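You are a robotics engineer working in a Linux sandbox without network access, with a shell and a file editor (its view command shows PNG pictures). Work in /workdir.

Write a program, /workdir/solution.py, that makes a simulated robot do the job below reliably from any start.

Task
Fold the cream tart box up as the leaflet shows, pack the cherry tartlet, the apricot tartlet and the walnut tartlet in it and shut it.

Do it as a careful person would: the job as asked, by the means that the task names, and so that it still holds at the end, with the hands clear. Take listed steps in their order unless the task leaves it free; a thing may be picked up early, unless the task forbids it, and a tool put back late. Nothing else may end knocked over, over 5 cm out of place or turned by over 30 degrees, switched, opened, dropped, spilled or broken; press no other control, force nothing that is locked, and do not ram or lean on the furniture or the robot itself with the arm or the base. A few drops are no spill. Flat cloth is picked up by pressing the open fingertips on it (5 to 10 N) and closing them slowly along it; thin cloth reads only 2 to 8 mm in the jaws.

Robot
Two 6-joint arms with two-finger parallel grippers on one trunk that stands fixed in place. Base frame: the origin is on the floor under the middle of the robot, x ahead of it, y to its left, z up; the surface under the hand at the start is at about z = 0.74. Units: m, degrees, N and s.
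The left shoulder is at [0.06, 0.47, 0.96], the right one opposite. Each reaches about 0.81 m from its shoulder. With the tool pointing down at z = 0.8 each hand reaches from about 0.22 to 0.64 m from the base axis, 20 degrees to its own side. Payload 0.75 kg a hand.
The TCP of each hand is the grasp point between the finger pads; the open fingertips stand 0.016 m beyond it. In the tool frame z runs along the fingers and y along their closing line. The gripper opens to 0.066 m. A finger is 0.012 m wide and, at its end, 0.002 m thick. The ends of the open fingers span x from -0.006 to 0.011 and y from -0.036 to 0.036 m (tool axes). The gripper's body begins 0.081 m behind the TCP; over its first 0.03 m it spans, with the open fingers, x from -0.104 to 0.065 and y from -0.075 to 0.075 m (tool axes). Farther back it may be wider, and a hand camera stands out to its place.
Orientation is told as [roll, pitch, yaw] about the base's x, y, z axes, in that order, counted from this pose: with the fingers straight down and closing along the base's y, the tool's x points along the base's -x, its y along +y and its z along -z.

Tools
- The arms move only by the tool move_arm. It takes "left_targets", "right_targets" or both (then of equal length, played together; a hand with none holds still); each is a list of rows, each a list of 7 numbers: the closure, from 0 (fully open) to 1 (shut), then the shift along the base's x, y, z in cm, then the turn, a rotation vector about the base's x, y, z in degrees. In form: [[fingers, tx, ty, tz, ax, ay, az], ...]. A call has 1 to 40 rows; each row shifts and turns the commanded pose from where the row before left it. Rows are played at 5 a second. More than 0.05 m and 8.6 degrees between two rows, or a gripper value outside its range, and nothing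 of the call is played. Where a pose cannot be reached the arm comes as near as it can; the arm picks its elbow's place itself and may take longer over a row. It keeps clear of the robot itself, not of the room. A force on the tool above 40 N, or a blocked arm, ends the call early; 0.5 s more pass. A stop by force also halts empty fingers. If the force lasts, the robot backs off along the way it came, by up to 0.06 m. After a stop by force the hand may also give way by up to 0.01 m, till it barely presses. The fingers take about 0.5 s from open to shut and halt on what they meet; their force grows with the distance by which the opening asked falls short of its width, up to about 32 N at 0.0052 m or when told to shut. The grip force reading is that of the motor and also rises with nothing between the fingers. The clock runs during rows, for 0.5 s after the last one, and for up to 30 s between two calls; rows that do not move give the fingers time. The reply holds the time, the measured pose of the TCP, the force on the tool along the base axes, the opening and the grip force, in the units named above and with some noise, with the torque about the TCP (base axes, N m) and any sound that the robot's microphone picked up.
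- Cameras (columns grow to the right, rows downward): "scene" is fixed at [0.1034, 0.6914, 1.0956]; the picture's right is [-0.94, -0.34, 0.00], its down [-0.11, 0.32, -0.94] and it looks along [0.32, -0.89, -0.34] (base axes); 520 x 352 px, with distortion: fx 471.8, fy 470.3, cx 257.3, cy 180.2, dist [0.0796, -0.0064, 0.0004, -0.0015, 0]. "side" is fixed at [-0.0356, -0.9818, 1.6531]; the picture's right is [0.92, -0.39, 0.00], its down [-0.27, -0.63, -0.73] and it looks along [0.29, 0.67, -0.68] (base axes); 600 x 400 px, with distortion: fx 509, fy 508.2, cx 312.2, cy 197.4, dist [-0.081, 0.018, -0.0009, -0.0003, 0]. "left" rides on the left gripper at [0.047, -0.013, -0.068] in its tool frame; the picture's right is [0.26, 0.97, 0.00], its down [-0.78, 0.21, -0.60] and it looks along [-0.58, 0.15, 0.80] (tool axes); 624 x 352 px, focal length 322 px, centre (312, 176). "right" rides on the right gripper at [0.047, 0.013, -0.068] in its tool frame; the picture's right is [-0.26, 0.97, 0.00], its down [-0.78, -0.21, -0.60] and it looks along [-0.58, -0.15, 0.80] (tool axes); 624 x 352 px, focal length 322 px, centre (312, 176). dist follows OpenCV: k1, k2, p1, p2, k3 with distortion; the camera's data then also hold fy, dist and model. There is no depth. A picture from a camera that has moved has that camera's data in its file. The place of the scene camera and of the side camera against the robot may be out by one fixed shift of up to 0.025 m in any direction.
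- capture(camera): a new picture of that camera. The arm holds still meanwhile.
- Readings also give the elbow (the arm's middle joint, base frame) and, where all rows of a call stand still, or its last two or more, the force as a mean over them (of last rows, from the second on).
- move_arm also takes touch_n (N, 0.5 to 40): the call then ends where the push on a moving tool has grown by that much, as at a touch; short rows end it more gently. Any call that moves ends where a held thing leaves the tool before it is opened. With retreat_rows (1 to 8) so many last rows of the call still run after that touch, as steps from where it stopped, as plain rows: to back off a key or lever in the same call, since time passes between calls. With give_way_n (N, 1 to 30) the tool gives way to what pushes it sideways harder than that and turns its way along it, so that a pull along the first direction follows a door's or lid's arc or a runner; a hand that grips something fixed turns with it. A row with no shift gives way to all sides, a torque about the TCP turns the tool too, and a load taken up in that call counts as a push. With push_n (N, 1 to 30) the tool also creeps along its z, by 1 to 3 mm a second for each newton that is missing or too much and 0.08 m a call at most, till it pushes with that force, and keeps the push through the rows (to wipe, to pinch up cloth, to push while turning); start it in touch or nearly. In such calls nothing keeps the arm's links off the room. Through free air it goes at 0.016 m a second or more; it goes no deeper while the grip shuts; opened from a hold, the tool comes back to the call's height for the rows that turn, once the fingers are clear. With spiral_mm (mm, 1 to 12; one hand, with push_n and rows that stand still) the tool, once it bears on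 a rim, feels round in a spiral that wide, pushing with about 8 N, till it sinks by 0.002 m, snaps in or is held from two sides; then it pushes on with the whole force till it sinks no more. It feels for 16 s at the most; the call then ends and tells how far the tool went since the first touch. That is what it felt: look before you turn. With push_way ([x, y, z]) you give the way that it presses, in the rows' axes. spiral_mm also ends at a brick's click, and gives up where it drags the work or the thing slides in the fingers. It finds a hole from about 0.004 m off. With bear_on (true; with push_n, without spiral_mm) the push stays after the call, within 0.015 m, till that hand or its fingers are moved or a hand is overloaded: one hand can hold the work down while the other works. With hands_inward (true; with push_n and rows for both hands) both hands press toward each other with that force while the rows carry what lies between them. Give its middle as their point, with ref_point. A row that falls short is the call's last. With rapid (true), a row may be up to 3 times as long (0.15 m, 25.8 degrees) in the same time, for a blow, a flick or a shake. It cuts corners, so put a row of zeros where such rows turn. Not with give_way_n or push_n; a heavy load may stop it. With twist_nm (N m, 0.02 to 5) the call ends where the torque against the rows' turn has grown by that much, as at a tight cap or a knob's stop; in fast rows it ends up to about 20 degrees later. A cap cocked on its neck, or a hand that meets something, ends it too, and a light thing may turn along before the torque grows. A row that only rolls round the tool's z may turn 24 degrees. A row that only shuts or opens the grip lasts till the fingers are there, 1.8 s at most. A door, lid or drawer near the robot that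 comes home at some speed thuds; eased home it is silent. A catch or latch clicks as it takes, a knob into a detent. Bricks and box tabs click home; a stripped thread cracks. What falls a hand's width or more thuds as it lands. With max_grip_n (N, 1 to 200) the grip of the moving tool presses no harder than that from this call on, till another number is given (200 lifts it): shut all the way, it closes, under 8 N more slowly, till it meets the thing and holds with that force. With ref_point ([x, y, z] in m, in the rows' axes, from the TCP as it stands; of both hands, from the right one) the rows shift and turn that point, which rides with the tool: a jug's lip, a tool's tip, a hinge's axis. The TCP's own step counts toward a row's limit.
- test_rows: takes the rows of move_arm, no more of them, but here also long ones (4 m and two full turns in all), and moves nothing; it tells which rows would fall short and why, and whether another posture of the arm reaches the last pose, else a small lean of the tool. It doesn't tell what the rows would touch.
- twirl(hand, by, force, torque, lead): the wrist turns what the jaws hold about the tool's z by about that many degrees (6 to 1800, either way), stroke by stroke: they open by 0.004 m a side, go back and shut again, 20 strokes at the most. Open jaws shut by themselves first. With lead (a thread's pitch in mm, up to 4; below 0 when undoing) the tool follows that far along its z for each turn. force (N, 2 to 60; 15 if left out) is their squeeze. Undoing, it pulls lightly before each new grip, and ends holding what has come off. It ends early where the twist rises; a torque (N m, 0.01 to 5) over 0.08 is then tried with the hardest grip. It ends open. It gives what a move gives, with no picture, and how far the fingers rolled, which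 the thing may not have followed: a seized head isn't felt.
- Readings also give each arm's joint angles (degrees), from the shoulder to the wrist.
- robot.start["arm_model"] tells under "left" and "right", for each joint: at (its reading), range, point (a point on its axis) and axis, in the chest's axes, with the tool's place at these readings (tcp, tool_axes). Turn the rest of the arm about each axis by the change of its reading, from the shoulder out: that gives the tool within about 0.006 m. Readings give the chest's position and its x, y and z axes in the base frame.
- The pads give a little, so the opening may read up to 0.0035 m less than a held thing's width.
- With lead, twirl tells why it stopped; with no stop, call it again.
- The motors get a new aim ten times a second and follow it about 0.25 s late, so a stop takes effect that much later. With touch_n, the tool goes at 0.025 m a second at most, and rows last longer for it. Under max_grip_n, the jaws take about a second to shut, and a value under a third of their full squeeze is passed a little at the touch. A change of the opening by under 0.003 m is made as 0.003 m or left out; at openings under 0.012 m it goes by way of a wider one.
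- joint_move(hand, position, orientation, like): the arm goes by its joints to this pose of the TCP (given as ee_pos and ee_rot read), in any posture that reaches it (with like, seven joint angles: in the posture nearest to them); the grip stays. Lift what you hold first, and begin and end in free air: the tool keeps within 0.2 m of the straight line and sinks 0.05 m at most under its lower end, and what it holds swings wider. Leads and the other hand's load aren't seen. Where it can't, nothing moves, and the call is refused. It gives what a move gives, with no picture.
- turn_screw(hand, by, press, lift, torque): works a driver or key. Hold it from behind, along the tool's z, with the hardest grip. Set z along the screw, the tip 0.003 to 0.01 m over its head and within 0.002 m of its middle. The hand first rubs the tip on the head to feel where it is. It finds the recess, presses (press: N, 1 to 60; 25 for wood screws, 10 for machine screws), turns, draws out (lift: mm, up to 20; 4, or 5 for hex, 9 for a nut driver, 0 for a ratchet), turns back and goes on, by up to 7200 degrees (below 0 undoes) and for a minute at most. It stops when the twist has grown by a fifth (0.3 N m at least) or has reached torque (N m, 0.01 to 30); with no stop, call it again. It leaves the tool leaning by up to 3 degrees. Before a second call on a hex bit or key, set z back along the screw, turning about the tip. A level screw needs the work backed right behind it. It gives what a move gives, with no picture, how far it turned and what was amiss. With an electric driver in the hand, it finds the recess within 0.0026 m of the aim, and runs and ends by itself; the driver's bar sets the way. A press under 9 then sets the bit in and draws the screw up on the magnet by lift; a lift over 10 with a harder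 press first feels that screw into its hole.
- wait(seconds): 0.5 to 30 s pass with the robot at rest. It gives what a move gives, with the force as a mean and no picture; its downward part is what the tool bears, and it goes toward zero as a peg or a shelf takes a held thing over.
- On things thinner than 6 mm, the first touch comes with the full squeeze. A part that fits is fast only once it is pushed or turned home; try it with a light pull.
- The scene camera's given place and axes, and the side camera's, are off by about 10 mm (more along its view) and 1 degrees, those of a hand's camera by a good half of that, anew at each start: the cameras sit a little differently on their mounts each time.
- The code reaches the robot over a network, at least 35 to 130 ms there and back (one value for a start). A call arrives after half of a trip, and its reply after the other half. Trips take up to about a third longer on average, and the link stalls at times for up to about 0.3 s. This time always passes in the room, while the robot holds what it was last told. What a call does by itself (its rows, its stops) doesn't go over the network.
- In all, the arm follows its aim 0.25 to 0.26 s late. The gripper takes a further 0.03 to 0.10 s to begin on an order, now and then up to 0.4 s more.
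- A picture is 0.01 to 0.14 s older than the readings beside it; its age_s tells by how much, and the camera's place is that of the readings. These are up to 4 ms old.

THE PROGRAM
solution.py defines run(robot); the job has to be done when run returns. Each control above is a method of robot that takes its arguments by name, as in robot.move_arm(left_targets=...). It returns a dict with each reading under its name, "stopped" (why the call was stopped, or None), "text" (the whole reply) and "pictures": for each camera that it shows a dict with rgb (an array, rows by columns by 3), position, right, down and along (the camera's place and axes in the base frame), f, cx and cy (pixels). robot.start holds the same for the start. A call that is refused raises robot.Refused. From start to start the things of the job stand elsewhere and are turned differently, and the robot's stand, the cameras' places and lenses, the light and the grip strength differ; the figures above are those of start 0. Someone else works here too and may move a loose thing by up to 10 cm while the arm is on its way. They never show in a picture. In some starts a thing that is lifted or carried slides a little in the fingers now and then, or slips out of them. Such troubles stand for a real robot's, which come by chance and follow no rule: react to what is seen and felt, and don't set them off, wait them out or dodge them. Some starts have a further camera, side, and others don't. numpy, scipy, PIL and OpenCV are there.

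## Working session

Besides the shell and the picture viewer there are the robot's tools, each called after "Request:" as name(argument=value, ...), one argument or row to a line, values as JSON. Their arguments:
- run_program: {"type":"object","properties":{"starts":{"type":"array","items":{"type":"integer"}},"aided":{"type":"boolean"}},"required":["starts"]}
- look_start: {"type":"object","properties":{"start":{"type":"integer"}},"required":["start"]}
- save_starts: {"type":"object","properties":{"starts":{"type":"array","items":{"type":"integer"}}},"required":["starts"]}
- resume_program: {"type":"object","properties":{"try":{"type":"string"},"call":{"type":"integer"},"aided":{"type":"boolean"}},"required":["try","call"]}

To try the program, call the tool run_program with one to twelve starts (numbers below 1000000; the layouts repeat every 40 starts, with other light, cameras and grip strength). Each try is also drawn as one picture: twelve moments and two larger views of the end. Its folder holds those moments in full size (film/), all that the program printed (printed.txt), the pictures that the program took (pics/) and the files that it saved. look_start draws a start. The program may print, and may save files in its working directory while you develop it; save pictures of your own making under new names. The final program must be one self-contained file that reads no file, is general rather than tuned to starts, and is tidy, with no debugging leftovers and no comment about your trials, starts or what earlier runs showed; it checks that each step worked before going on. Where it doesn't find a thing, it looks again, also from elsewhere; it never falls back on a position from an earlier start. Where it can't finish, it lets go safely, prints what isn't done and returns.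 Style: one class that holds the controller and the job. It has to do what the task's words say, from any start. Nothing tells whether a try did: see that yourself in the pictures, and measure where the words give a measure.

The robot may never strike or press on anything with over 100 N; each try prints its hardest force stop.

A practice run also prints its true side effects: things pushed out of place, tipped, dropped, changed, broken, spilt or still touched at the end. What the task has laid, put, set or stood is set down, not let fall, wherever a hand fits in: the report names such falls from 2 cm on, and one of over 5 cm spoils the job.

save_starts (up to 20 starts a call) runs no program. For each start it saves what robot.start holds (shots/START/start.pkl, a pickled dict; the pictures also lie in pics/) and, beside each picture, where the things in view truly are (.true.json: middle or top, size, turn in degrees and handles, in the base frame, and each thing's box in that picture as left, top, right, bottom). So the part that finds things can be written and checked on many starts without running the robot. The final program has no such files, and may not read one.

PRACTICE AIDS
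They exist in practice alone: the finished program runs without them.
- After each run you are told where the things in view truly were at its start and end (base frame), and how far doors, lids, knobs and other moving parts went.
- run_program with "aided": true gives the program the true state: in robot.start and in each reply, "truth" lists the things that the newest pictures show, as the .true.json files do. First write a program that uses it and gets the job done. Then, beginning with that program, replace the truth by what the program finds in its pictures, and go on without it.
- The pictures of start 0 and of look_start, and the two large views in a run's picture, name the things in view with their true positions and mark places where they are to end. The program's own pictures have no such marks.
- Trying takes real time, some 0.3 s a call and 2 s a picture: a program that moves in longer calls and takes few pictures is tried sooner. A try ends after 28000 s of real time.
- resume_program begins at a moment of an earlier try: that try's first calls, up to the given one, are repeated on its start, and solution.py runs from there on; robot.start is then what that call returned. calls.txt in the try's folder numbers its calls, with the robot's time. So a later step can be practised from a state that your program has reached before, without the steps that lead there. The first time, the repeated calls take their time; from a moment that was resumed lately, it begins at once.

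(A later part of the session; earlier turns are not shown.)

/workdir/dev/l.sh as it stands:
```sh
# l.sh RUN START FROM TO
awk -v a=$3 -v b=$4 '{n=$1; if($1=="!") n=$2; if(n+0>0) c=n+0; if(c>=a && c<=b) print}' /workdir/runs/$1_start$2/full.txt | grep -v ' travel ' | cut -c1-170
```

View /workdir/v/a.png

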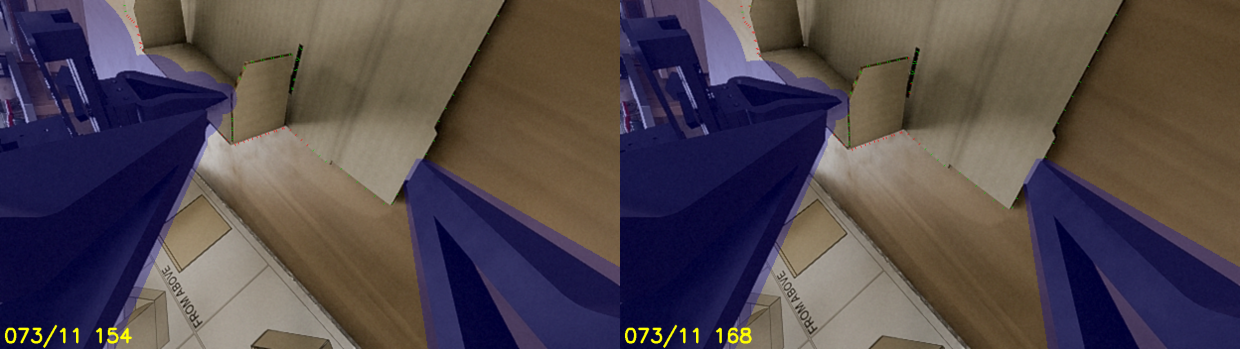

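View /workdir/runs/073_start3/film.png

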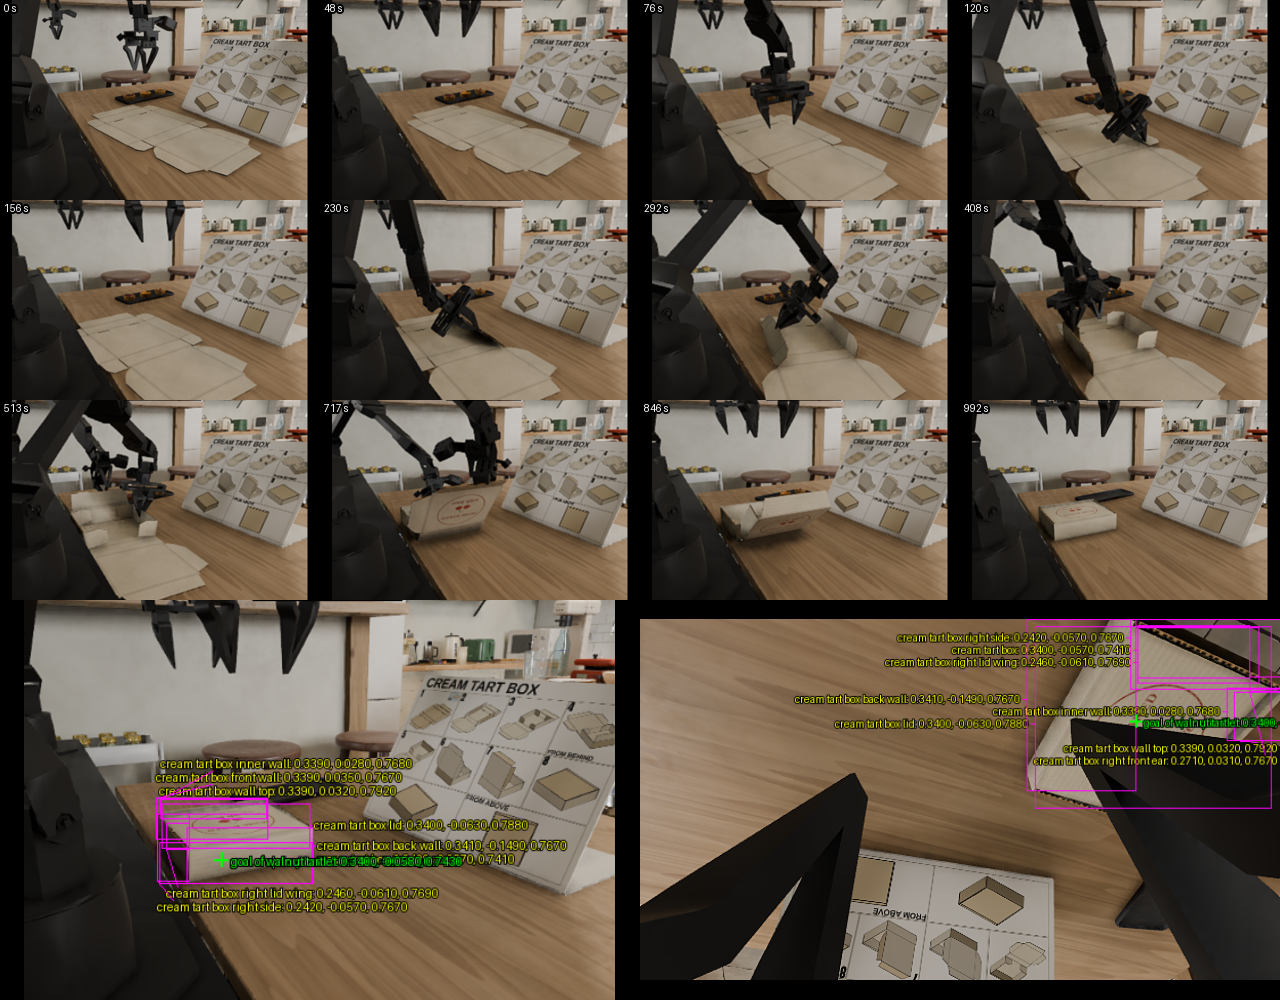

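```bash
cd /workdir && sh dev/l.sh 073 3 17 135; echo; sh dev/l.sh 073 14 17 98
```

```text
S0 @17 t48 [431 -95 15] err[0 -1 0] 
19 LOOK r  122/122 [0.4 -1.3 -0.3] 
20 come_down r [-1 -58 12] e [-1 2 -1] F [0 1 2] g 65.9 | [0 1 0]  
21 settle r [-1 -61 11] e [-1 -1 -2] F [4 2 -4] g 65.9 | [0 1 0]  
22 settle r [3 -59 15] e [3 1 2] F [3 1 -3] g 65.9 | [0 1 0]  
23 settle r [-1 -61 11] e [-1 -1 -2] F [-1 1 2] g 65.9 | [0 1 0]  
24 drag_blan r [-3 -61 3] e [-3 -1 0] F [6 5 9] g 65.9 | [13 18 15]  
25 lift_off r [-1 -61 53] e [2 0 0] F [-2 1 -2] g 65.9 | [11 15 15]  
27 LOOK r  207/217 [1.6 -3.9 -0.3] 
29 LOOK r  116/121 [0.5 -3 -0.2] 
30 come_down r [-1 -60 12] e [-1 0 -1] F [2 0 2] g 65.9 | [0 3 0]  
31 drag_blan r [-4 -62 3] e [-4 -2 0] F [5 4 9] g 65.9 | [-8 -1 14]  
32 lift_off r [-4 -62 55] e [1 0 2] F [-1 -1 -3] g 65.9 | [-10 -3 14]  
34 LOOK r  170/178 [0.7 -3.9 -0.3] 
36 LOOK r  109/124 [-0.9 -3.3 -0.1] 
37 come_down r [-1 -61 11] e [-1 -1 -2] F [1 0 2] g 65.9 | [1 3 0]  
38 settle r [2 -59 14] e [2 1 1] F [0 0 -3] g 65.9 | [1 3 0]  
39 settle r [0 -59 13] e [0 1 0] F [3 1 -2] g 65.9 | [1 3 0]  
40 drag_blan r [0 -60 3] e [0 0 0] F [1 -9 21] g 65.9 | [-10 -2 14]  
41 lift_off r [2 -60 54] e [2 0 1] F [1 -1 -2] g 65.9 | [-10 -2 14]  
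43 LOOK r  175/182 [1.5 -5.2 -0.5] 
45 LOOK r  108/122 [-0.2 -4.3 -0.4] 
46 come_down r [-1 -60 12] e [-1 0 -1] F [0 -1 2] g 65.9 | [1 4 0]  
47 drag_blan r [-2 -64 3] e [-2 -4 0] F [2 -8 23] g 65.9 | [-10 -2 14]  
48 lift_off r [-2 -63 55] e [1 1 2] F [0 -1 -2] g 65.9 | [-10 -2 14]  
50 LOOK r  172/182 [0.9 -4.5 -0.4] 
52 LOOK r  86/86 [-0.1 -2.3 -0.1] 
53 come_down r [130 -118 12] e [-1 -1 -1] F [1 0 1] g 47.0 | [1 2 0]  
54 pinch_up r [132 -116 2] e [1 1 -1] F [-5 -3 2] g 47.0 | [1 2 0]  
55 pinch_up r [114 -118 3] e [-3 -1 -1] F [7 1 -2] g 47.0 | [-6 3 -1]  
  ! 56 stopped in row 18 (right hand): the held thing left the tool; the commanded pose is now th  
58 pinch_up r [95 -119 3] e [-14 -2 -13] F [-1 -3 14] g 5.6 | [-4 8 -5]  fs=2 fbe=3
59 pinch_up r [107 -118 4] e [-4 -1 -7] F [-1 -1 -1] g 0.0 | [2 2 -1]  fs=5 fbe=-0
60 pinch_up r [111 -118 34] e [0 -1 0] F [0 1 -4] g 0.0 | [2 2 -1]  
62 LOOK r  95/95 [-0.6 -1.8 -0.1] 
While trying to raise the far side: the far side still lies flat.
63 withdraw r [126 -53 112] e [-1 -1 -1] F [0 0 -3] g 65.9 | [1 2 0]  
66 LOOK r  162/176 [0.4 -6.8 0.2] 
69 LOOK r  107/121 [-0.7 -5.7 0.2] 
70 come_down r [-2 -61 12] e [-2 -1 -1] F [0 -1 1] g 65.9 | [2 5 0]  
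71 settle r [0 -59 14] e [0 1 1] F [-3 -2 1] g 65.9 | [2 5 0]  
72 drag_blan r [-1 -67 3] e [-1 -7 0] F [3 -10 24] g 65.5 | [-8 -2 13]  
73 lift_off r [0 -66 54] e [2 1 1] F [1 0 -2] g 65.9 | [-8 -1 13]  
75 LOOK r  175/188 [0.4 -6.6 -0.3] 
77 LOOK r  112/124 [-0.8 -5.6 -0.2] 
78 come_down r [-1 -60 14] e [-1 0 1] F [1 0 1] g 65.9 | [2 5 0]  
79 drag_blan r [1 -63 3] e [1 -3 0] F [1 -11 24] g 65.5 | [-7 2 12]  
80 lift_off r [1 -60 53] e [0 3 0] F [0 0 -3] g 65.9 | [-8 2 12]  
82 LOOK r  185/196 [-0.4 -5.5 -0.2] 
84 LOOK r  114/121 [-0.5 -4.7 -0.2] 
85 come_down r [-1 -60 11] e [-1 0 -2] F [1 0 1] g 65.9 | [1 5 0]  
86 settle r [-4 -61 11] e [-4 -1 -2] F [2 1 -2] g 65.9 | [1 5 0]  
87 settle r [0 -60 13] e [0 0 0] F [2 2 -3] g 65.9 | [1 5 0]  
88 drag_blan r [-4 -58 3] e [-4 2 0] F [6 0 9] g 65.9 | [-11 3 12]  
89 lift_off r [-2 -57 53] e [3 1 0] F [0 0 -3] g 65.9 | [-12 3 12]  
91 LOOK r  188/194 [0.2 -6.2 -0.5] 
93 LOOK r  112/121 [-0.8 -5.4 -0.4] 
94 come_down r [0 -61 13] e [0 -1 0] F [0 0 1] g 65.9 | [1 5 0]  
95 drag_blan r [-1 -61 3] e [-1 -1 0] F [-5 -12 24] g 65.9 | [-8 11 10]  
96 lift_off r [1 -60 53] e [2 2 0] F [0 -1 -3] g 65.9 | [-8 11 10]  
98 LOOK r  200/209 [-1.1 -6.6 -0.1] 
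100 LOOK r  85/85 [-1.9 -4.9 0.2] 
101 come_down r [128 -118 11] e [-3 -1 -2] F [-2 -1 0] g 47.0 | [2 5 0]  
102 settle r [132 -117 14] e [1 0 1] F [-5 -3 0] g 47.0 | [2 5 0]  
103 pinch_up r [128 -118 3] e [-2 -1 -1] F [-3 -2 7] g 46.6 | [2 5 0]  
104 pinch_up r [116 -118 3] e [-1 -1 0] F [6 1 -2] g 47.0 | [-2 6 -1]  
105 pinch_up r [108 -121 14] e [-3 -4 -2] F [-1 -3 22] g 43.3 | [-6 9 -3]  fs=40
107 pinch_up r [116 -119 12] e [3 -2 0] F [-2 -1 1] g 56.6 | [-11 3 1]  fs=21
108 pinch_up r [114 -118 36] e [1 -1 2] F [0 0 -3] g 65.5 | [-15 4 0]  
110 LOOK r  74/78 [0 -3.6 0] 
111 come_down r [119 -50 17] e [-1 0 -1] F [1 0 1] g 65.5 | [0 4 0]  
112 bend_side r [75 -49 27] e [1 1 3] F [2 1 4] g 1.9 | [5 4 -2]  fs=136
114 bend_side r [104 -49 39] e [3 1 4] F [-4 -2 3] g 1.9 | [3 2 0]  fs=84
115 carry_box r [148 -141 37] e [2 3 3] F [-5 1 4] g 1.9 | [67 -62 -17]  fs=83
116 let_go r [108 -52 74] e [0 1 0] F [1 0 -3] g 30.0 | [3 5 -1]  fs=80
118 LOOK r  197/199 [-1.9 -4.7 -0.1] 
S1 @118 t249 [407 -223 -11] err[-2 -5 0] fs=80
120 LOOK r  56/59 [-1.7 -3.1 -0.3] 
121 come_down r [-130 112 13] e [1 0 0] F [1 0 1] g 47.0 | [1 3 0]  
122 pinch_up r [-130 113 5] e [0 1 1] F [-2 -4 4] g 47.0 | [1 3 0]  
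123 pinch_up r [-116 114 5] e [1 2 1] F [-3 -5 3] g 47.4 | [5 2 -1]  
124 pinch_up r [-111 115 19] e [-1 3 3] F [-9 -8 27] g 43.7 | [5 3 -1] 2 FW=2 BW=-2 ns=31 nfe=11
126 pinch_up r [-117 115 17] e [-4 3 6] F [0 2 4] g 55.9 | [6 2 -1]  FW=-0 BW=0 ns=14 nfe=6
127 pinch_up r [-113 109 32] e [0 -3 -2] F [0 2 -2] g 65.9 | [9 2 -2]  nfe=0
129 LOOK r  70/75 [-2.4 -2.8 -0.4] ns+3~1
130 come_down r [-122 19 18] e [0 -1 -1] F [0 1 2] g 65.9 | [2 3 0]  
131 bend_side r [-67 24 33] e [4 4 6] F [-3 -3 7] g 1.9 | [2 7 1]  ns=135
133 bend_side r [-102 23 43] e [-1 3 5] F [0 1 3] g 1.9 | [2 6 0]  ns=82 nfe=-1
134 carry_box r [-148 -13 42] e [5 4 4] F [2 2 1] g 2.2 | [-40 -6 13]  ns=79
135 let_go r [-111 21 79] e [2 1 1] F [0 -1 -3] g 30.0 | [5 5 -1]  

S0 @17 t52 [452 -236 1] err[-9 2 0] 
19 LOOK r  125/125 [-3.6 -0.2 0.2] 
20 come_down r [0 -60 13] e [0 0 0] F [1 1 2] g 66.1 | [4 0 0]  
21 drag_blan r [-1 -63 3] e [-1 -3 0] F [8 2 9] g 66.1 | [14 -1 9]  
22 lift_off r [0 -63 53] e [0 0 0] F [-2 1 -3] g 66.1 | [13 -2 9]  
24 LOOK r  209/210 [-2.1 -1.3 -0.2] 
26 LOOK r  120/120 [-2.8 -0.9 -0.1] 
27 come_down r [0 -60 12] e [0 0 -1] F [2 0 2] g 66.1 | [3 1 0]  
28 drag_blan r [-2 -61 3] e [-2 -1 0] F [7 1 10] g 66.1 | [-2 -1 8]  
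29 lift_off r [-1 -60 54] e [1 1 1] F [-1 0 -3] g 66.1 | [-4 -1 8]  
31 LOOK r  208/209 [-1.3 -2.2 0.1] 
33 LOOK r  118/118 [-2.9 -2.1 0.2] 
34 come_down r [0 -61 13] e [0 -1 0] F [1 1 2] g 66.1 | [3 2 0]  
35 drag_blan r [0 -62 3] e [0 -2 0] F [2 -5 21] g 66.1 | [-4 -1 8]  
36 lift_off r [2 -61 53] e [2 1 0] F [0 0 -3] g 66.1 | [-4 -1 8]  
38 LOOK r  207/208 [-1.8 -2.2 0.1] 
40 LOOK r  117/118 [-3.2 -2.1 0.2] 
41 come_down r [0 -61 12] e [0 -1 -1] F [1 0 2] g 66.1 | [3 2 0]  
42 drag_blan r [-2 -61 3] e [-2 -1 0] F [3 -5 19] g 66.1 | [-4 -1 8]  
43 lift_off r [-1 -60 54] e [1 1 1] F [-1 -1 -3] g 66.1 | [-4 -1 8]  
45 LOOK r  208/208 [-2.5 -2.4 0.2] 
47 LOOK r  82/82 [-3.4 -1.3 0.3] 
48 come_down r [131 -117 13] e [0 0 0] F [1 -1 2] g 47.1 | [3 1 0]  
49 pinch_up r [131 -118 3] e [0 -1 0] F [0 -1 6] g 46.7 | [3 1 0]  
50 pinch_up r [115 -117 4] e [-1 0 0] F [7 1 -2] g 47.1 | [-3 2 0]  
  ! 51 stopped in row 18 (right hand): the held thing left the tool; the commanded pose is now th  
53 pinch_up r [100 -120 4] e [-10 -3 -12] F [-1 -1 12] g 0.0 | [14 4 -3]  fs=5
54 pinch_up r [114 -120 8] e [1 -3 -4] F [-2 0 -2] g 0.0 | [16 4 -3]  
55 pinch_up r [117 -118 37] e [5 -1 3] F [1 0 -4] g 0.0 | [16 4 -3]  
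57 LOOK r  97/97 [-3.2 0.3 -0.1] 
While trying to raise the far side: the far side still lies flat.
58 withdraw r [124 -48 118] e [1 2 2] F [0 0 -3] g 65.7 | [3 0 0]  
61 LOOK r  177/178 [-2.5 -4.4 0] 
64 LOOK r  80/80 [-3.4 -1.9 0.1] 
65 come_down r [131 -116 13] e [0 1 0] F [1 1 2] g 46.7 | [3 2 0]  
66 pinch_up r [128 -116 4] e [-2 1 0] F [-6 -3 7] g 46.4 | [3 2 0]  
67 pinch_up r [117 -117 3] e [0 0 0] F [6 2 -2] g 46.7 | [-1 3 -1]  
68 pinch_up r [108 -118 15] e [-3 -1 -1] F [0 -2 21] g 43.3 | [-1 7 -4]  fs=39
70 pinch_up r [117 -117 14] e [3 0 2] F [-2 0 3] g 56.6 | [-10 -2 1]  fs=20
71 pinch_up r [115 -117 35] e [2 0 2] F [1 0 -3] g 65.7 | [-13 -3 0]  
73 LOOK r  80/80 [-2.3 -0.1 0.5] 
74 come_down r [121 -50 17] e [0 0 -1] F [1 0 1] g 65.7 | [2 0 0]  
75 bend_side r [76 -50 26] e [2 0 2] F [1 1 5] g 1.9 | [6 -1 -2]  fs=136
77 bend_side r [103 -50 35] e [2 0 1] F [-4 -2 3] g 1.9 | [4 -4 0]  fs=83
78 carry_box r [138 -65 35] e [0 3 1] F [-6 -1 3] g 1.9 | [46 -3 -9]  
79 let_go r [108 -51 73] e [-1 2 -1] F [-1 1 -4] g 30.0 | [4 -2 0]  fs=80
81 LOOK r  176/179 [-3.3 -3.1 -0.1] 
S1 @81 t185 [406 -239 -10] err[-3 -3 0] fs=80
83 LOOK r  54/56 [-3 -1.8 -0.3] WT+2~1
84 come_down r [-131 111 13] e [0 -1 -1] F [1 0 2] g 47.1 | [3 2 0]  
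85 pinch_up r [-130 113 4] e [0 1 0] F [-1 -4 3] g 47.1 | [3 2 0]  
86 pinch_up r [-116 112 3] e [1 0 0] F [-3 -5 3] g 47.1 | [7 1 -1]  
87 pinch_up r [-112 113 17] e [-1 1 1] F [-10 -8 27] g 43.7 | [7 1 -1] 1 BW=-2 ns=32 nfe=11
89 pinch_up r [-116 115 16] e [-3 3 4] F [1 2 1] g 56.6 | [9 0 -2]  BW=0 ns=15 nfe=5
90 pinch_up r [-113 113 34] e [0 1 1] F [0 -1 -4] g 65.7 | [10 1 -2]  nfe=1
92 LOOK r  76/78 [-3.3 -1 0.5] WT+2~0 ns+2~1
93 come_down r [-122 19 18] e [0 -1 0] F [1 2 2] g 65.7 | [3 2 0]  
94 bend_side r [-72 22 28] e [0 2 1] F [-5 -4 4] g 1.9 | [3 4 0]  ns=136
96 bend_side r [-102 22 39] e [-1 2 1] F [2 3 -1] g 1.9 | [2 2 -1]  ns=83 nfe=-1
97 carry_box r [-147 -28 39] e [1 2 1] F [2 3 0] g 1.9 | [-41 -23 12]  
98 let_go r [-109 22 77] e [0 2 0] F [0 -1 -4] g 30.0 | [3 3 0]  ns=80
```

```bash
cd /workdir && sh dev/l.sh 073 3 200 405 | grep -v settle
```

```text
200 LOOK r  177/198 [2.5 -4.4 -0.6] 
203 LOOK r  68/70 [3.2 -3.5 -0.5] 
204 take_far_ r [94 30 24] e [0 0 -1] F [0 0 2] g 33.7 | [-3 3 0]  
205 grip_card r [93 29 24] e [0 -1 -1] F [4 4 0] g 1.9 | [-9 3 1]  ffe=85
206 carry_box r [98 31 25] e [-1 0 0] F [-6 -5 1] g 1.9 | [-4 5 1] 1 
208 LOOK l  49/80 [-0.7 -1.2 -0.8] 
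209 start_fro l [20 196 45] e [0 1 -1] F [1 -1 1] g 49.6 | [1 1 1] 1 
210 start_fro r [107 28 70] e [0 0 1] F [-1 1 -4] g 1.9 | [3 4 1] 8 fs=68
211 start_fro l [21 154 42] e [1 0 -1] F [-3 3 3] g 49.6 | [3 4 1] 8 
212 start_fro r [103 27 23] e [-1 0 -2] F [-1 -3 14] g 1.9 | [2 1 1] 2 FW=13 WT=6 IW=5 fs=82
213 start_fro l [21 106 97] e [1 0 0] F [-3 6 1] g 50.0 | [2 0 1] 1 FW=62
215 start_fro l [22 200 59] e [2 0 -2] F [3 -4 -4] g 49.6 | [1 0 1]  FW=33 WT=1 IW=1 fs=80
216 let_go r [111 29 66] e [0 1 1] F [0 1 -3] g 30.0 | [1 0 1]  
219 LOOK l  248/269 [2.3 -4.7 -0.5] 
S5 @219 t526 [310 -111 0] err[2 -5 0] FW=33
221 LOOK l  70/91 [1.8 -4.2 -0.5] 
222 crease_wa l [48 148 54] e [3 -1 2] F [-4 5 3] g 43.7 | [-2 4 1]  
224 crease_wa r [-5 123 29] e [0 2 2] F [-2 -2 2] g 0.0 | [-2 4 1]  
225 crease_wa r [-3 128 4] e [2 2 0] F [-1 -2 24] g 0.0 | [-1 5 1]  FW=0 WT=23 IW=13
225 crease_wa l [45 156 32] e [0 3 -1] F [0 2 -6] g 44.4 | [-1 5 1]  
226 crease_wa l [45 118 47] e [0 0 0] F [-3 8 3] g 44.0 | [-1 5 1]  WT=98 IW=11
228 crease_wa l [43 167 67] e [-2 0 -1] F [4 -4 -4] g 43.7 | [-1 5 1]  WT=58 IW=1
229 lift_off r [-2 128 74] e [3 2 0] F [0 0 -3] g 0.0 | [-2 2 1]  FW=9
231 LOOK r  112/127 [2.7 -4.1 -0.5] FW+4~3 WT-3~2
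S6 @231 t565 [310 -113 0] err[3 -4 0] FW=9(+4) WT=58(-3)
233 LOOK r  66/68 [0.3 -2.3 -0.4] WT-2~2
234 hold_down r [0 -33 83] e [0 -1 -1] F [0 0 2] g 0.0 | [0 2 0]  
235 come_down r [4 -30 14] e [4 2 0] F [-2 -2 2] g 0.0 | [0 2 0]  
237 hold_down r [0 -32 3] e [0 0 -1] F [-4 -4 25] g 0.0 | [0 2 0]  
239 LOOK l  81/90 [0.9 -3.1 -0.3] 
240 roll_fron l [1 140 40] e [1 0 0] F [-3 3 3] g 65.9 | [-1 3 0]  
241 roll_fron l [3 132 23] e [3 2 0] F [-4 6 9] g 65.5 | [-1 3 0]  
242 roll_fron l [6 111 23] e [6 2 0] F [-3 5 4] g 65.9 | [-1 3 0]  
243 roll_fron l [0 77 68] e [0 0 -2] F [-2 7 3] g 65.9 | [-1 3 1]  FW=84 WT=56 ffe=91 nfe=92
  ! 244 stopped in row 24 (left hand): the held thing left the tool; the commanded pose is now the  
246 roll_fron l [2 77 18] e [2 -1 0] F [-1 4 3] g 34.8 | [-1 3 0]  FW=88 WT=88 IW=52 fs=89 ffe=89 ns=89 nfe=89
  ! 248 stopped in row 4 (left hand): the held thing left the tool; the commanded pose is now the   
250 roll_fron l [1 82 17] e [1 -5 0] F [-1 2 1] g 20.4 | [-1 3 0]  WT=96 IW=64
251 lock_wall l [0 83 18] e [0 -3 -4] F [-2 4 -5] g 20.4 | [-1 4 1]  
252 lock_wall l [0 83 18] e [0 -3 -8] F [5 -13 -13] g 20.0 | [-1 5 1]  WT=93 IW=68
253 lock_wall l [-1 88 21] e [-1 2 -11] F [3 -6 -13] g 11.8 | [-2 5 1]  FW=89 WT=70 IW=104
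254 lock_wall l [-1 89 20] e [-1 1 1] F [1 -4 11] g 8.5 | [-2 5 1]  IW=109
255 lock_wall l [3 84 11] e [3 -1 1] F [-2 3 3] g 19.6 | [-2 5 1]  
256 lock_wall l [3 89 10] e [3 1 1] F [-3 7 3] g 8.1 | [-2 5 1]  WT=74 IW=106
257 lock_wall l [1 89 70] e [1 1 -1] F [-1 0 -3] g 30.3 | [-2 5 1]  WT=77 IW=102
258 lift_off r [0 -32 103] e [1 -1 -1] F [0 0 -3] g 0.0 | [-2 4 1]  
261 LOOK l  192/218 [0.7 -5.6 -0.3] WT+2~2 IW-2~2 ffe-3~3 nfe-3~3
S7 @261 t632 [309 -112 1] err[1 -6 0] FW=90 WT=78 IW=101 fs=89 ffe=90 ns=89 nfe=90
263 LOOK l  132/168 [1 -5.5 -0.2] WT+2~2 IW-2~2 ffe-3~3 nfe-3~3
264 come_down l [2 88 60] e [2 2 -2] F [0 -2 1] g 65.9 | [-1 6 0]  
  ! 266  click, click 
266 press_tab l [0 88 53] e [0 2 -1] F [0 0 11] g 65.9 | [-1 6 0]  WT=81 IW=98
267 press_tab l [0 90 53] e [0 4 -1] F [1 2 11] g 65.9 | [-2 6 0]  
268 press_tab l [0 89 52] e [0 3 -2] F [-3 8 26] g 65.9 | [-2 6 0]  WT=84 IW=95
269 lift_off l [-1 85 105] e [-1 -1 1] F [0 0 -3] g 65.9 | [-2 6 0]  
S8 @269 t648 [308 -112 1] err[2 -6 0] WT=84(-4) IW=95(+4)
271 LOOK l  25/25 [1.5 -6.3 -0.3] WT-4~2 IW+4~2 ffe-3~3 nfe-3~3
272 take_fron l [1 89 25] e [1 1 0] F [1 -2 2] g 40.0 | [-1 6 0]  
273 grip_card l [0 88 26] e [0 0 0] F [-3 8 0] g 8.5 | [-1 5 0]  
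274 carry_box l [37 135 25] e [-1 -1 -1] F [5 -8 -3] g 8.5 | [33 52 -1]  
276 LOOK r  103/113 [2.1 -2.2 -0.6] WT-4~2 IW+3~2 ffe-3~3 nfe-3~3
277 raise_lid r [-2 -354 44] e [-2 0 -1] F [0 -2 2] g 65.9 | [-2 2 1]  
278 raise_lid l [-2 95 27] e [-2 2 -1] F [4 -6 -4] g 8.5 | [-4 9 1] 15 LID=-6
279 raise_lid r [-2 -306 40] e [-2 0 -1] F [3 -1 -3] g 65.9 | [-3 9 1] 15 
280 raise_lid l [1 89 25] e [1 3 -1] F [-4 8 3] g 8.5 | [1 6 1]  LID=4
280 raise_lid r [2 -306 43] e [2 0 -1] F [-1 -1 -3] g 65.9 | [1 6 1]  
281 let_go l [3 87 68] e [2 0 3] F [1 -1 -2] g 29.6 | [1 6 1]  
283 LOOK l  30/30 [2.5 -5.8 -0.3] WT-4~2 IW+4~2 BW+4~2 LID-4~0 ffe-3~3 nfe-3~3
284 hold_down l [-1 31 82] e [-1 1 -2] F [0 2 1] g 0.0 | [-2 6 0]  
285 come_down l [0 30 13] e [0 0 -1] F [-5 5 2] g 0.0 | [-2 6 0]  
286 hold_down l [0 31 2] e [0 1 -2] F [-3 4 18] g 0.0 | [-2 6 0]  
287 raise_lid r [0 23 220] e [0 0 0] F [-4 -5 -1] g 30.3 | [-2 6 0]  BW=91 LID=31 FL=2 fbe=90
289 raise_lid r [0 -289 212] e [0 1 1] F [0 0 -3] g 65.9 | [-2 6 0]  BW=42 fbe=87
291 LOOK r  156/170 [2.1 -4.4 -0.4] WT-4~2 IW+4~2 LID-18~1 ffe-3~3 nfe-3~3
S9 @291 t701 [345 -62 1] err[2 -4 0] WT=84(-4) IW=95(+4) BW=42 LID=31(-18)
293 LOOK r  114/129 [2.2 -4.4 -0.2] WT-4~2 IW+4~2 LID-18~1 ffe-3~3 nfe-3~3
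294 roll_in r [119 -206 145] e [-1 0 0] F [0 0 2] g 45.1 | [-2 4 0]  LID=14
295 grip_card r [119 -206 144] e [-1 0 -1] F [-8 0 0] g 1.9 | [-2 4 0]  
296 roll_in r [69 -201 150] e [0 -5 -2] F [7 2 -3] g 2.6 | [-2 3 0]  LID=7 FL=-24 fw=146
298 roll_in r [92 -184 161] e [-1 0 0] F [-7 -3 2] g 1.9 | [-1 4 0]  LID=14 FL=-8 fw=89
299 let_go r [95 -194 200] e [1 0 1] F [1 0 -2] g 20.0 | [-1 4 0]  fw=86
301 LOOK r  176/185 [2.6 -3.4 -0.1] WT-4~2 IW+4~2 ffe-3~3 nfe-3~3 nbe-5~1
S10 @301 t732 [346 -62 0] err[3 -3 0] WT=84(-4) IW=95(+4) LID=14 FL=-8 fw=86 nbe=87(-5)
303 LOOK r  117/163 [3 -3.6 -0.2] WT-4~2 IW+4~2 ffe-3~3 nfe-3~3 nbe-5~1
304 roll_in r [-117 -205 148] e [3 -1 1] F [-2 -3 0] g 44.8 | [-3 4 0]  
305 grip_card r [-118 -206 147] e [2 -2 0] F [4 3 -1] g 1.9 | [-3 4 0]  
306 roll_in r [-74 -197 154] e [-5 -3 0] F [-8 -7 4] g 3.3 | [-4 4 0]  LID=8 FL=-16 nw=141
308 roll_in r [-93 -184 162] e [0 -1 0] F [2 1 1] g 1.9 | [-3 4 0]  LID=12 FL=-11 nw=89
309 let_go r [-93 -190 202] e [1 1 2] F [-1 -1 -4] g 20.0 | [-3 4 0]  nw=84
311 LOOK r  151/163 [2.6 -3 -0.1] WT-4~2 IW+4~2 ffe-3~3 nfe-3~3 nbe-5~1
S11 @311 t774 [346 -62 0] err[3 -3 0] WT=84(-4) IW=95(+4) FL=-11 nbe=87(-5) nw=84
313 LOOK r  126/141 [2.3 -4 0] WT-4~2 IW+4~2 ffe-3~3 nfe-3~3 nbe-4~1
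314 roll_in r [1 -244 187] e [1 1 0] F [0 -1 3] g 45.1 | [-2 4 0]  
315 grip_card r [1 -244 187] e [1 1 -1] F [-3 4 0] g 1.9 | [-2 4 0]  FL=-9
316 roll_in r [-1 -261 135] e [-1 0 0] F [-4 -3 2] g 2.2 | [-2 4 0]  FL=106
318 roll_in r [0 -272 144] e [0 2 2] F [4 4 0] g 1.9 | [-2 3 0]  FL=63
319 let_go r [0 -269 184] e [0 -2 3] F [1 -1 -2] g 20.0 | [-2 3 0]  
321 LOOK r  164/175 [3 -1.9 0] WT-4~2 IW+4~2 ffe-3~3 nfe-3~3 nbe-4~1
322 lift_off l [-3 26 84] e [-1 -1 0] F [0 1 -3] g 0.0 | [-4 3 0]  
S12 @323 t814 [345 -62 0] err[4 -3 0] WT=84(-4) IW=95(+4) BW=26 FL=62 nbe=87(-4)
325 LOOK l  9/9 [4 -4.1 -0.3] WT-4~2 IW+4~2 ffe-3~3 nfe-3~3 nbe-4~1
327 LOOK l  0/0 [4 -2.9 -0.2] WT-4~2 IW+4~2 ffe-3~3 nfe-3~3 nbe-4~1
328 come_down l [139 258 33] e [-2 1 -2] F [0 1 2] g 65.9 | [-4 3 0]  
330 pack_tart l [139 258 8] e [-2 1 -2] F [0 0 3] g 65.9 | [-4 3 0]  
331 pack_tart l [142 257 12] e [1 0 2] F [1 0 0] g 44.8 | [-4 3 0]  
333 come_down l [33 -12 11] e [-3 6 -7] F [-5 9 2] g 41.8 | [-4 3 0]  
337 pack_tart l [36 -19 10] e [0 -1 2] F [-1 0 2] g 41.8 | [-4 3 0]  
338 pack_tart l [36 -16 5] e [0 2 -3] F [2 -4 0] g 59.9 | [-4 3 0]  
339 pack_tart l [37 -20 91] e [1 -2 3] F [0 -1 -3] g 59.9 | [-4 3 0]  
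341 LOOK l  167/190 [2.5 -3.6 -0.3] WT-4~2 IW+4~2 ffe-3~3 nfe-3~3
S13 @341 t846 [345 -62 0] err[2 -4 0] WT=84(-4) IW=95(+4)
343 LOOK l  9/9 [2.5 -3.7 -0.3] WT-4~2 IW+4~2 ffe-3~3 nfe-3~3
345 LOOK l  0/0 [2.5 -3.6 -0.3] WT-4~2 IW+4~2 ffe-3~3 nfe-3~3
347 LOOK l  0/0 [2.5 -3.6 -0.3] WT-4~2 IW+4~2 ffe-3~3 nfe-3~3
348 come_down l [299 283 28] e [-5 1 -7] F [-10 4 2] g 65.9 | [-2 4 0]  
352 pack_tart l [304 281 10] e [0 -1 0] F [0 -1 2] g 65.9 | [-2 4 0]  
353 pack_tart l [303 284 9] e [-1 1 -1] F [5 -2 0] g 47.4 | [-2 4 0]  
355 come_down l [-44 -18 16] e [0 4 -2] F [-1 1 1] g 47.4 | [-2 4 0]  
357 pack_tart l [-42 -23 9] e [2 -1 1] F [-2 7 1] g 47.4 | [-2 4 0]  
358 pack_tart l [-42 -22 9] e [2 0 1] F [3 -7 -3] g 60.3 | [-7 3 1]  
359 pack_tart l [-41 -23 91] e [3 -1 3] F [-1 2 -2] g 60.3 | [-7 3 1]  
361 LOOK l  162/188 [6 -2.8 -0.8] WT-4~2 IW+4~2 ffe-3~3 nfe-3~3
S14 @361 t886 [340 -63 1] err[6 -3 -1] WT=84(-4) IW=95(+4)
363 LOOK l  9/9 [6 -2.8 -0.8] WT-4~2 IW+4~2 ffe-3~3 nfe-3~3
365 LOOK l  0/0 [6 -2.8 -0.8] WT-4~2 IW+4~2 ffe-3~3 nfe-3~3
366 come_down l [224 270 32] e [-2 2 -3] F [-3 2 2] g 65.9 | [-6 3 1]  
369 pack_tart l [225 269 10] e [-1 1 0] F [1 0 2] g 65.9 | [-6 3 1]  
370 pack_tart l [227 269 11] e [1 1 1] F [-6 4 3] g 44.0 | [-6 3 1]  
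372 come_down l [-3 40 17] e [1 3 -1] F [0 -2 1] g 41.4 | [-6 3 1]  
376 pack_tart l [-2 37 10] e [2 0 2] F [-2 6 3] g 41.4 | [-6 3 1]  
377 pack_tart l [-4 35 9] e [0 -2 1] F [3 -4 3] g 59.6 | [-5 6 0]  
378 pack_tart l [-3 38 88] e [1 1 0] F [-1 0 -2] g 59.6 | [-5 7 0]  
380 LOOK l  167/190 [4.8 -6.6 -0.2] WT-4~2 IW+4~2 ffe-3~3 nfe-3~3
S15 @380 t919 [341 -59 0] err[5 -7 0] WT=84(-4) IW=95(+4)
382 shut_lid l [3 103 44] e [3 -1 1] F [-2 3 3] g 0.0 | [-5 7 0]  
383 shut_lid l [2 97 44] e [2 1 0] F [-2 5 2] g 0.0 | [-5 7 0]  
385 shut_lid r [-1 -265 85] e [-1 0 -2] F [1 -1 2] g 50.0 | [-5 7 0]  
386 shut_lid r [1 31 109] e [1 1 -1] F [-3 -4 3] g 50.0 | [-5 7 0]  LID=66 nw=87
387 shut_lid l [-1 77 123] e [-1 1 0] F [-4 6 0] g 41.8 | [-5 7 0]  
388 shut_lid l [0 74 108] e [0 1 0] F [1 -1 2] g 41.8 | [-5 7 0]  
389 shut_lid r [3 -103 30] e [3 0 0] F [-2 -2 3] g 65.9 | [-5 7 0]  BW=91 fbe=90 nbe=90
390 shut_lid r [3 -96 30] e [3 0 0] F [-3 -4 2] g 65.9 | [-5 7 0]  
391 shut_lid l [-1 71 93] e [-1 2 -3] F [1 0 4] g 42.2 | [-5 6 0]  LID=71 FL=79
392 shut_lid l [1 64 86] e [1 1 -2] F [-3 8 2] g 42.2 | [-5 6 0]  BW=89 LID=73 FL=92
393 shut_lid l [1 59 82] e [1 0 0] F [-3 7 2] g 42.9 | [-5 6 0]  LID=77 FL=100
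394 shut_lid l [1 61 72] e [1 1 -1] F [-3 9 2] g 40.7 | [-5 7 0]  BW=87 LID=81
395 shut_lid l [1 62 65] e [1 1 -1] F [-4 9 3] g 40.7 | [-5 7 0]  LID=85 FL=92
396 shut_lid l [0 66 66] e [0 0 -2] F [-2 4 3] g 43.3 | [-5 7 0]  
397 shut_lid l [-2 79 59] e [-2 0 -2] F [4 -8 -1] g 65.9 | [-6 9 0]  LID=88 FL=90
398 shut_lid l [-3 81 48] e [-3 2 -7] F [1 -2 4] g 65.9 | [-6 9 0]  LID=92 FL=88
399 shut_lid l [-4 83 43] e [-4 4 -7] F [-3 3 5] g 65.9 | [-6 9 0]  LID=94 FL=86 fw=88
401 lift_off l [-2 80 151] e [-2 1 2] F [0 0 -2] g 65.9 | [-6 9 0]  
402 shut_lid r [-1 -132 60] e [-1 -1 -1] F [3 2 -2] g 65.9 | [-6 9 0]  
405 LOOK l  170/182 [3.1 -6 -0.3] FW-3~2 WT-4~2 IW+4~2 LID-4~1 FL-17~2 ffe-3~3 fbe-3~0 fw+2~1 ns+5~1 nfe-3~1 nbe-3~1 nw+2~1
END @405 t992 [340 -57 0] err[3 -6 0] FW=90(-3) WT=84(-4) IW=95(+4) BW=88 LID=94(-4) FL=86(-17) fbe=90(-3) ns=90(+5) nbe=90 nw=88
```

```bash
cd /workdir && cat dev/dry.py; cat dev/refit.py
```

```text
# kinematic dry run of the whole job on the true layouts
exec(open('/workdir/dev/off.py').read())
import traceback
LAY=json.load(open('/workdir/dev/lay.json'))
def rect(c,yaw,hx,hy):
    d=(GRID-c)@from_vector(np.radians(yaw)*Z)[:2,:2]; return (np.abs(d[...,0])<hx)&(np.abs(d[...,1])<hy)
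def body(tip,axes,gap):
    P=[(x,s*y,-up) for s in(-1,0,1) for up,y,xs in((0,gap/2+.003,(-.005,.005)),(.035,gap/2+.02,(-.018,.013)),(.065,gap/2+.033,(-.03,.02)),(.097,.075,(-.108,-.05,0,.06)),(.13,.075,(-.108,-.05,0,.06)),(.2,.045,(-.045,.045))) for x in xs if s or up>.07]
    return tip+np.array(P)@axes.T
class Dry(Packer):
    def __init__(s,n):
        st=dict(pickle.load(open(f'/workdir/shots/{n}/start.pkl','rb'))); Packer.__init__(s,types.SimpleNamespace(start=st,Refused=KeyError)); L=s.L=LAY[str(n)]
        s.state[:3]=*L['box'][:2],np.radians(L['box'][2]); s.tarts=[np.r_[t,TABLE] for t in L['tarts']]; s.W={}; s.rows=0; s.calls=0; s.places=[]
        P=s.box_points(); lf=np.clip(P[:,0].max()+0.015,0.51,0.65)
        s.tray=rect(L['tray'][:2],L['tray'][2],.055,.13); taken=np.uint8(s.tray|rect((lf+.1,L['box'][1]-.03),0,.1,.21))
        s.clearance=CELL*(cv2.distanceTransform(1-taken,cv2.DIST_L2,5)-cv2.distanceTransform(taken,cv2.DIST_L2,5)); s.table_edge=.265 if n==15 else .23 if L['box'][0]>.385 else .18
    def warn(s,k,v,big=True):
        k=(s.tag,k); s.W[k]=(max if big else min)(s.W.get(k,v),v)
    def call(s,*a,**k): s.calls+=1
    def joints_for(s,h,tip,axes,q):
        r=Packer.joints_for(s,h,tip,axes,q); s.Q.append((r,tip,axes)); return r
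    def move(s,ways,step=0.03,hold=0,**k):
        st=[f.name for f in traceback.extract_stack()]; s.tag='.'.join(x[:9] for x in [x for x in st[2:] if x not in('go','move','travel')][:2]); s.calls+=1
        for h,w in ways.items():
            s.Q=[]; p=s.plan(h,w,step); a=s.arms[h]; a.going,a.aim,a.closure=p.going,p.aim,p.commands[-1][2]; q0=s.joints(h); s.rows+=len(s.Q)+hold
            o=LEFT if h==RIGHT else RIGHT; O=body(*s.true_pose(o),OPEN*(1-s.arms[o].closure)); B=s.box_points()
            for (q,tip,axes),cm in zip(s.Q,p.commands):
                d=np.degrees(q); tcp=tip-axes@TIP; H=body(tip,axes,OPEN*(1-cm[2]))
                if d[4]<9: s.warn(h[0]+'j5',d[4],False)
                if d[4]>119: s.warn(h[0]+'j5',d[4])
                if max(abs(d[3]),abs(d[5]))>160: s.warn(h[0]+'j46',max(abs(d[3]),abs(d[5])))
                if d[2]<18 or d[2]>166: s.warn(h[0]+'elbow',d[2],d[2]>90)
                if np.abs(q-q0).max()>0.45: s.warn(h[0]+'jump',57*np.abs(q-q0).max())
                q0=q; v=np.interp(tcp[2],*KEEP_OUT)-tcp[0]
                if v>0.003 and tcp[2]<0.9: s.warn(h[0]+'keep',1e3*v)
                dd=np.linalg.norm(H[:,None]-O,axis=2).min()
                if dd<0.03 and len(ways)==1: s.warn('hands',1e3*dd,False)
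                c=sample(s.clearance,((H[None,:,:2]-GRID[0,0])/CELL)[...,::-1])[0]; low=H[:,2]<TABLE+.026
                if 'pack' not in s.tag and low.any() and np.nanmin(c[low])<0.004: s.warn(h[0]+'obst',1e3*np.nanmin(c[low]),False)
                if H[:,2].min()<TABLE-.006: s.warn(h[0]+'table',1e3*(TABLE-H[:,2].min()))
                if 'travel' in st:
                    dd=np.linalg.norm(H[:,None]-B[B[:,2]>TABLE+.01],axis=2).min(initial=1)
                    if dd<0.012: s.warn(h[0]+'box',1e3*dd,False)
            J=np.zeros(7); J[JOINTS]=np.degrees(q); s.last[h+'_joint angles']=J
            s.last[h+'_finger_gap']=max(OPEN*(1-a.closure),0.044 if 'pinch' in s.tag or 'pack' in s.tag else 0.002)
        if 'press_tab' in s.tag: s.heard='click click'
    def look(s,h,reach=0):
        s.calls+=1; s.doubt[:]=np.eye(len(s.state))*1e-6; P=s.box_points(); m=np.abs(P[:,2]-TABLE-.045)<.03
        if m.any() and P[m,0].min()<.2: s.warn('trunk',1e3*P[m,0].min(),False)
        return True
    def sweep(s,place):
        a=s.state[:3].copy(); s.places.append('%s:%d,%d,%d'%(s.stage,*(np.array(place)*[1e3,1e3,57.3]).round())); cs=[]
        for t in np.linspace(0,1,8):
            s.state[:3]=a+t*(place-a); P=s.box_points(); P=P[P[:,2]<TABLE+.026]
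            cs.append(np.nanmin(sample(s.clearance,((P[None,:,:2]-GRID[0,0])/CELL)[...,::-1])))
        if min(cs)<min(.006,cs[0]-.001): s.warn('sweep',1e3*min(cs),False)
        s.state[:3]=a
    def carry_box(s,h,place): s.sweep(place); Packer.carry_box(s,h,place)
    def drag_blank(s,place): s.sweep(place); Packer.drag_blank(s,place)
    def tartlets_in_view(s): return list(s.tarts)
    def find_tartlet(s,*a): s.got=Packer.find_tartlet(s,*a); return s.got
    def count_tartlets(s):
        if getattr(s,'got',None) is not None: s.got[:2]=s.here(LEFT).tip[:2]; s.got=None
        Packer.count_tartlets(s)
    def run(s):
        s.tag=''; s.park(LEFT); s.park(RIGHT)
        for s.stage,(what,done,f,*a) in enumerate(s.steps()):
            for i in range(3 if s.stage<15 else 1):
                if done(): break
                f(*a)
            else: s.stage==15 or s.warn('notdone%d'%s.stage,0)
        return s
if __name__=='__main__':
  for n in [int(a) for a in sys.argv[1:] if a.isdigit()] or range(40):
    c=Dry(n)
    try: c.run()
    except RuntimeError as e: c.warn('FAIL '+str(e)[4:9],0)
    print(n,*(c.places if 'p' in sys.argv else ''),'|',' '.join('%s/%s=%.0f'%(*k,v) for k,v in c.W.items() if k[1]!='hands' or 'h' in sys.argv),flush=True)
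  print(c.calls,c.rows)
# refit.py RUN/START[:a-b] ... : refit each look from its logged prior, print those that are off
exec(open('/workdir/dev/off.py').read())
for a in sys.argv[1:]:
    r,_,ns=a.partition(':'); c,K=load(r); t0=time.time()
    for k in K:
        if ns and not any(int(x.split('-')[0])<=k['n']<=int(x.split('-')[-1]) for x in ns.split(',')): continue
        ok=replay(c,k); f=c.view.fit; e=(f.state[:17]-k['truth'])*np.r_[1e3,1e3,[57.3]*15]; sd=57.3*np.sqrt(np.diag(f.doubt))
        if ns or not ok or f.share<0.85 or np.abs(e[3:]).max()>4: print(r,k['n'],k['h'][0],ok,'%d/%d'%(f.found.sum(),f.sought.sum()),e[:3].round(),' '.join('%s%+.0f~%.0f'%(n,v,s) for n,v,s in zip(SH,e[3:],sd[3:]) if abs(v)>2.5))
    print(r,'%.0f s'%(time.time()-t0))
```

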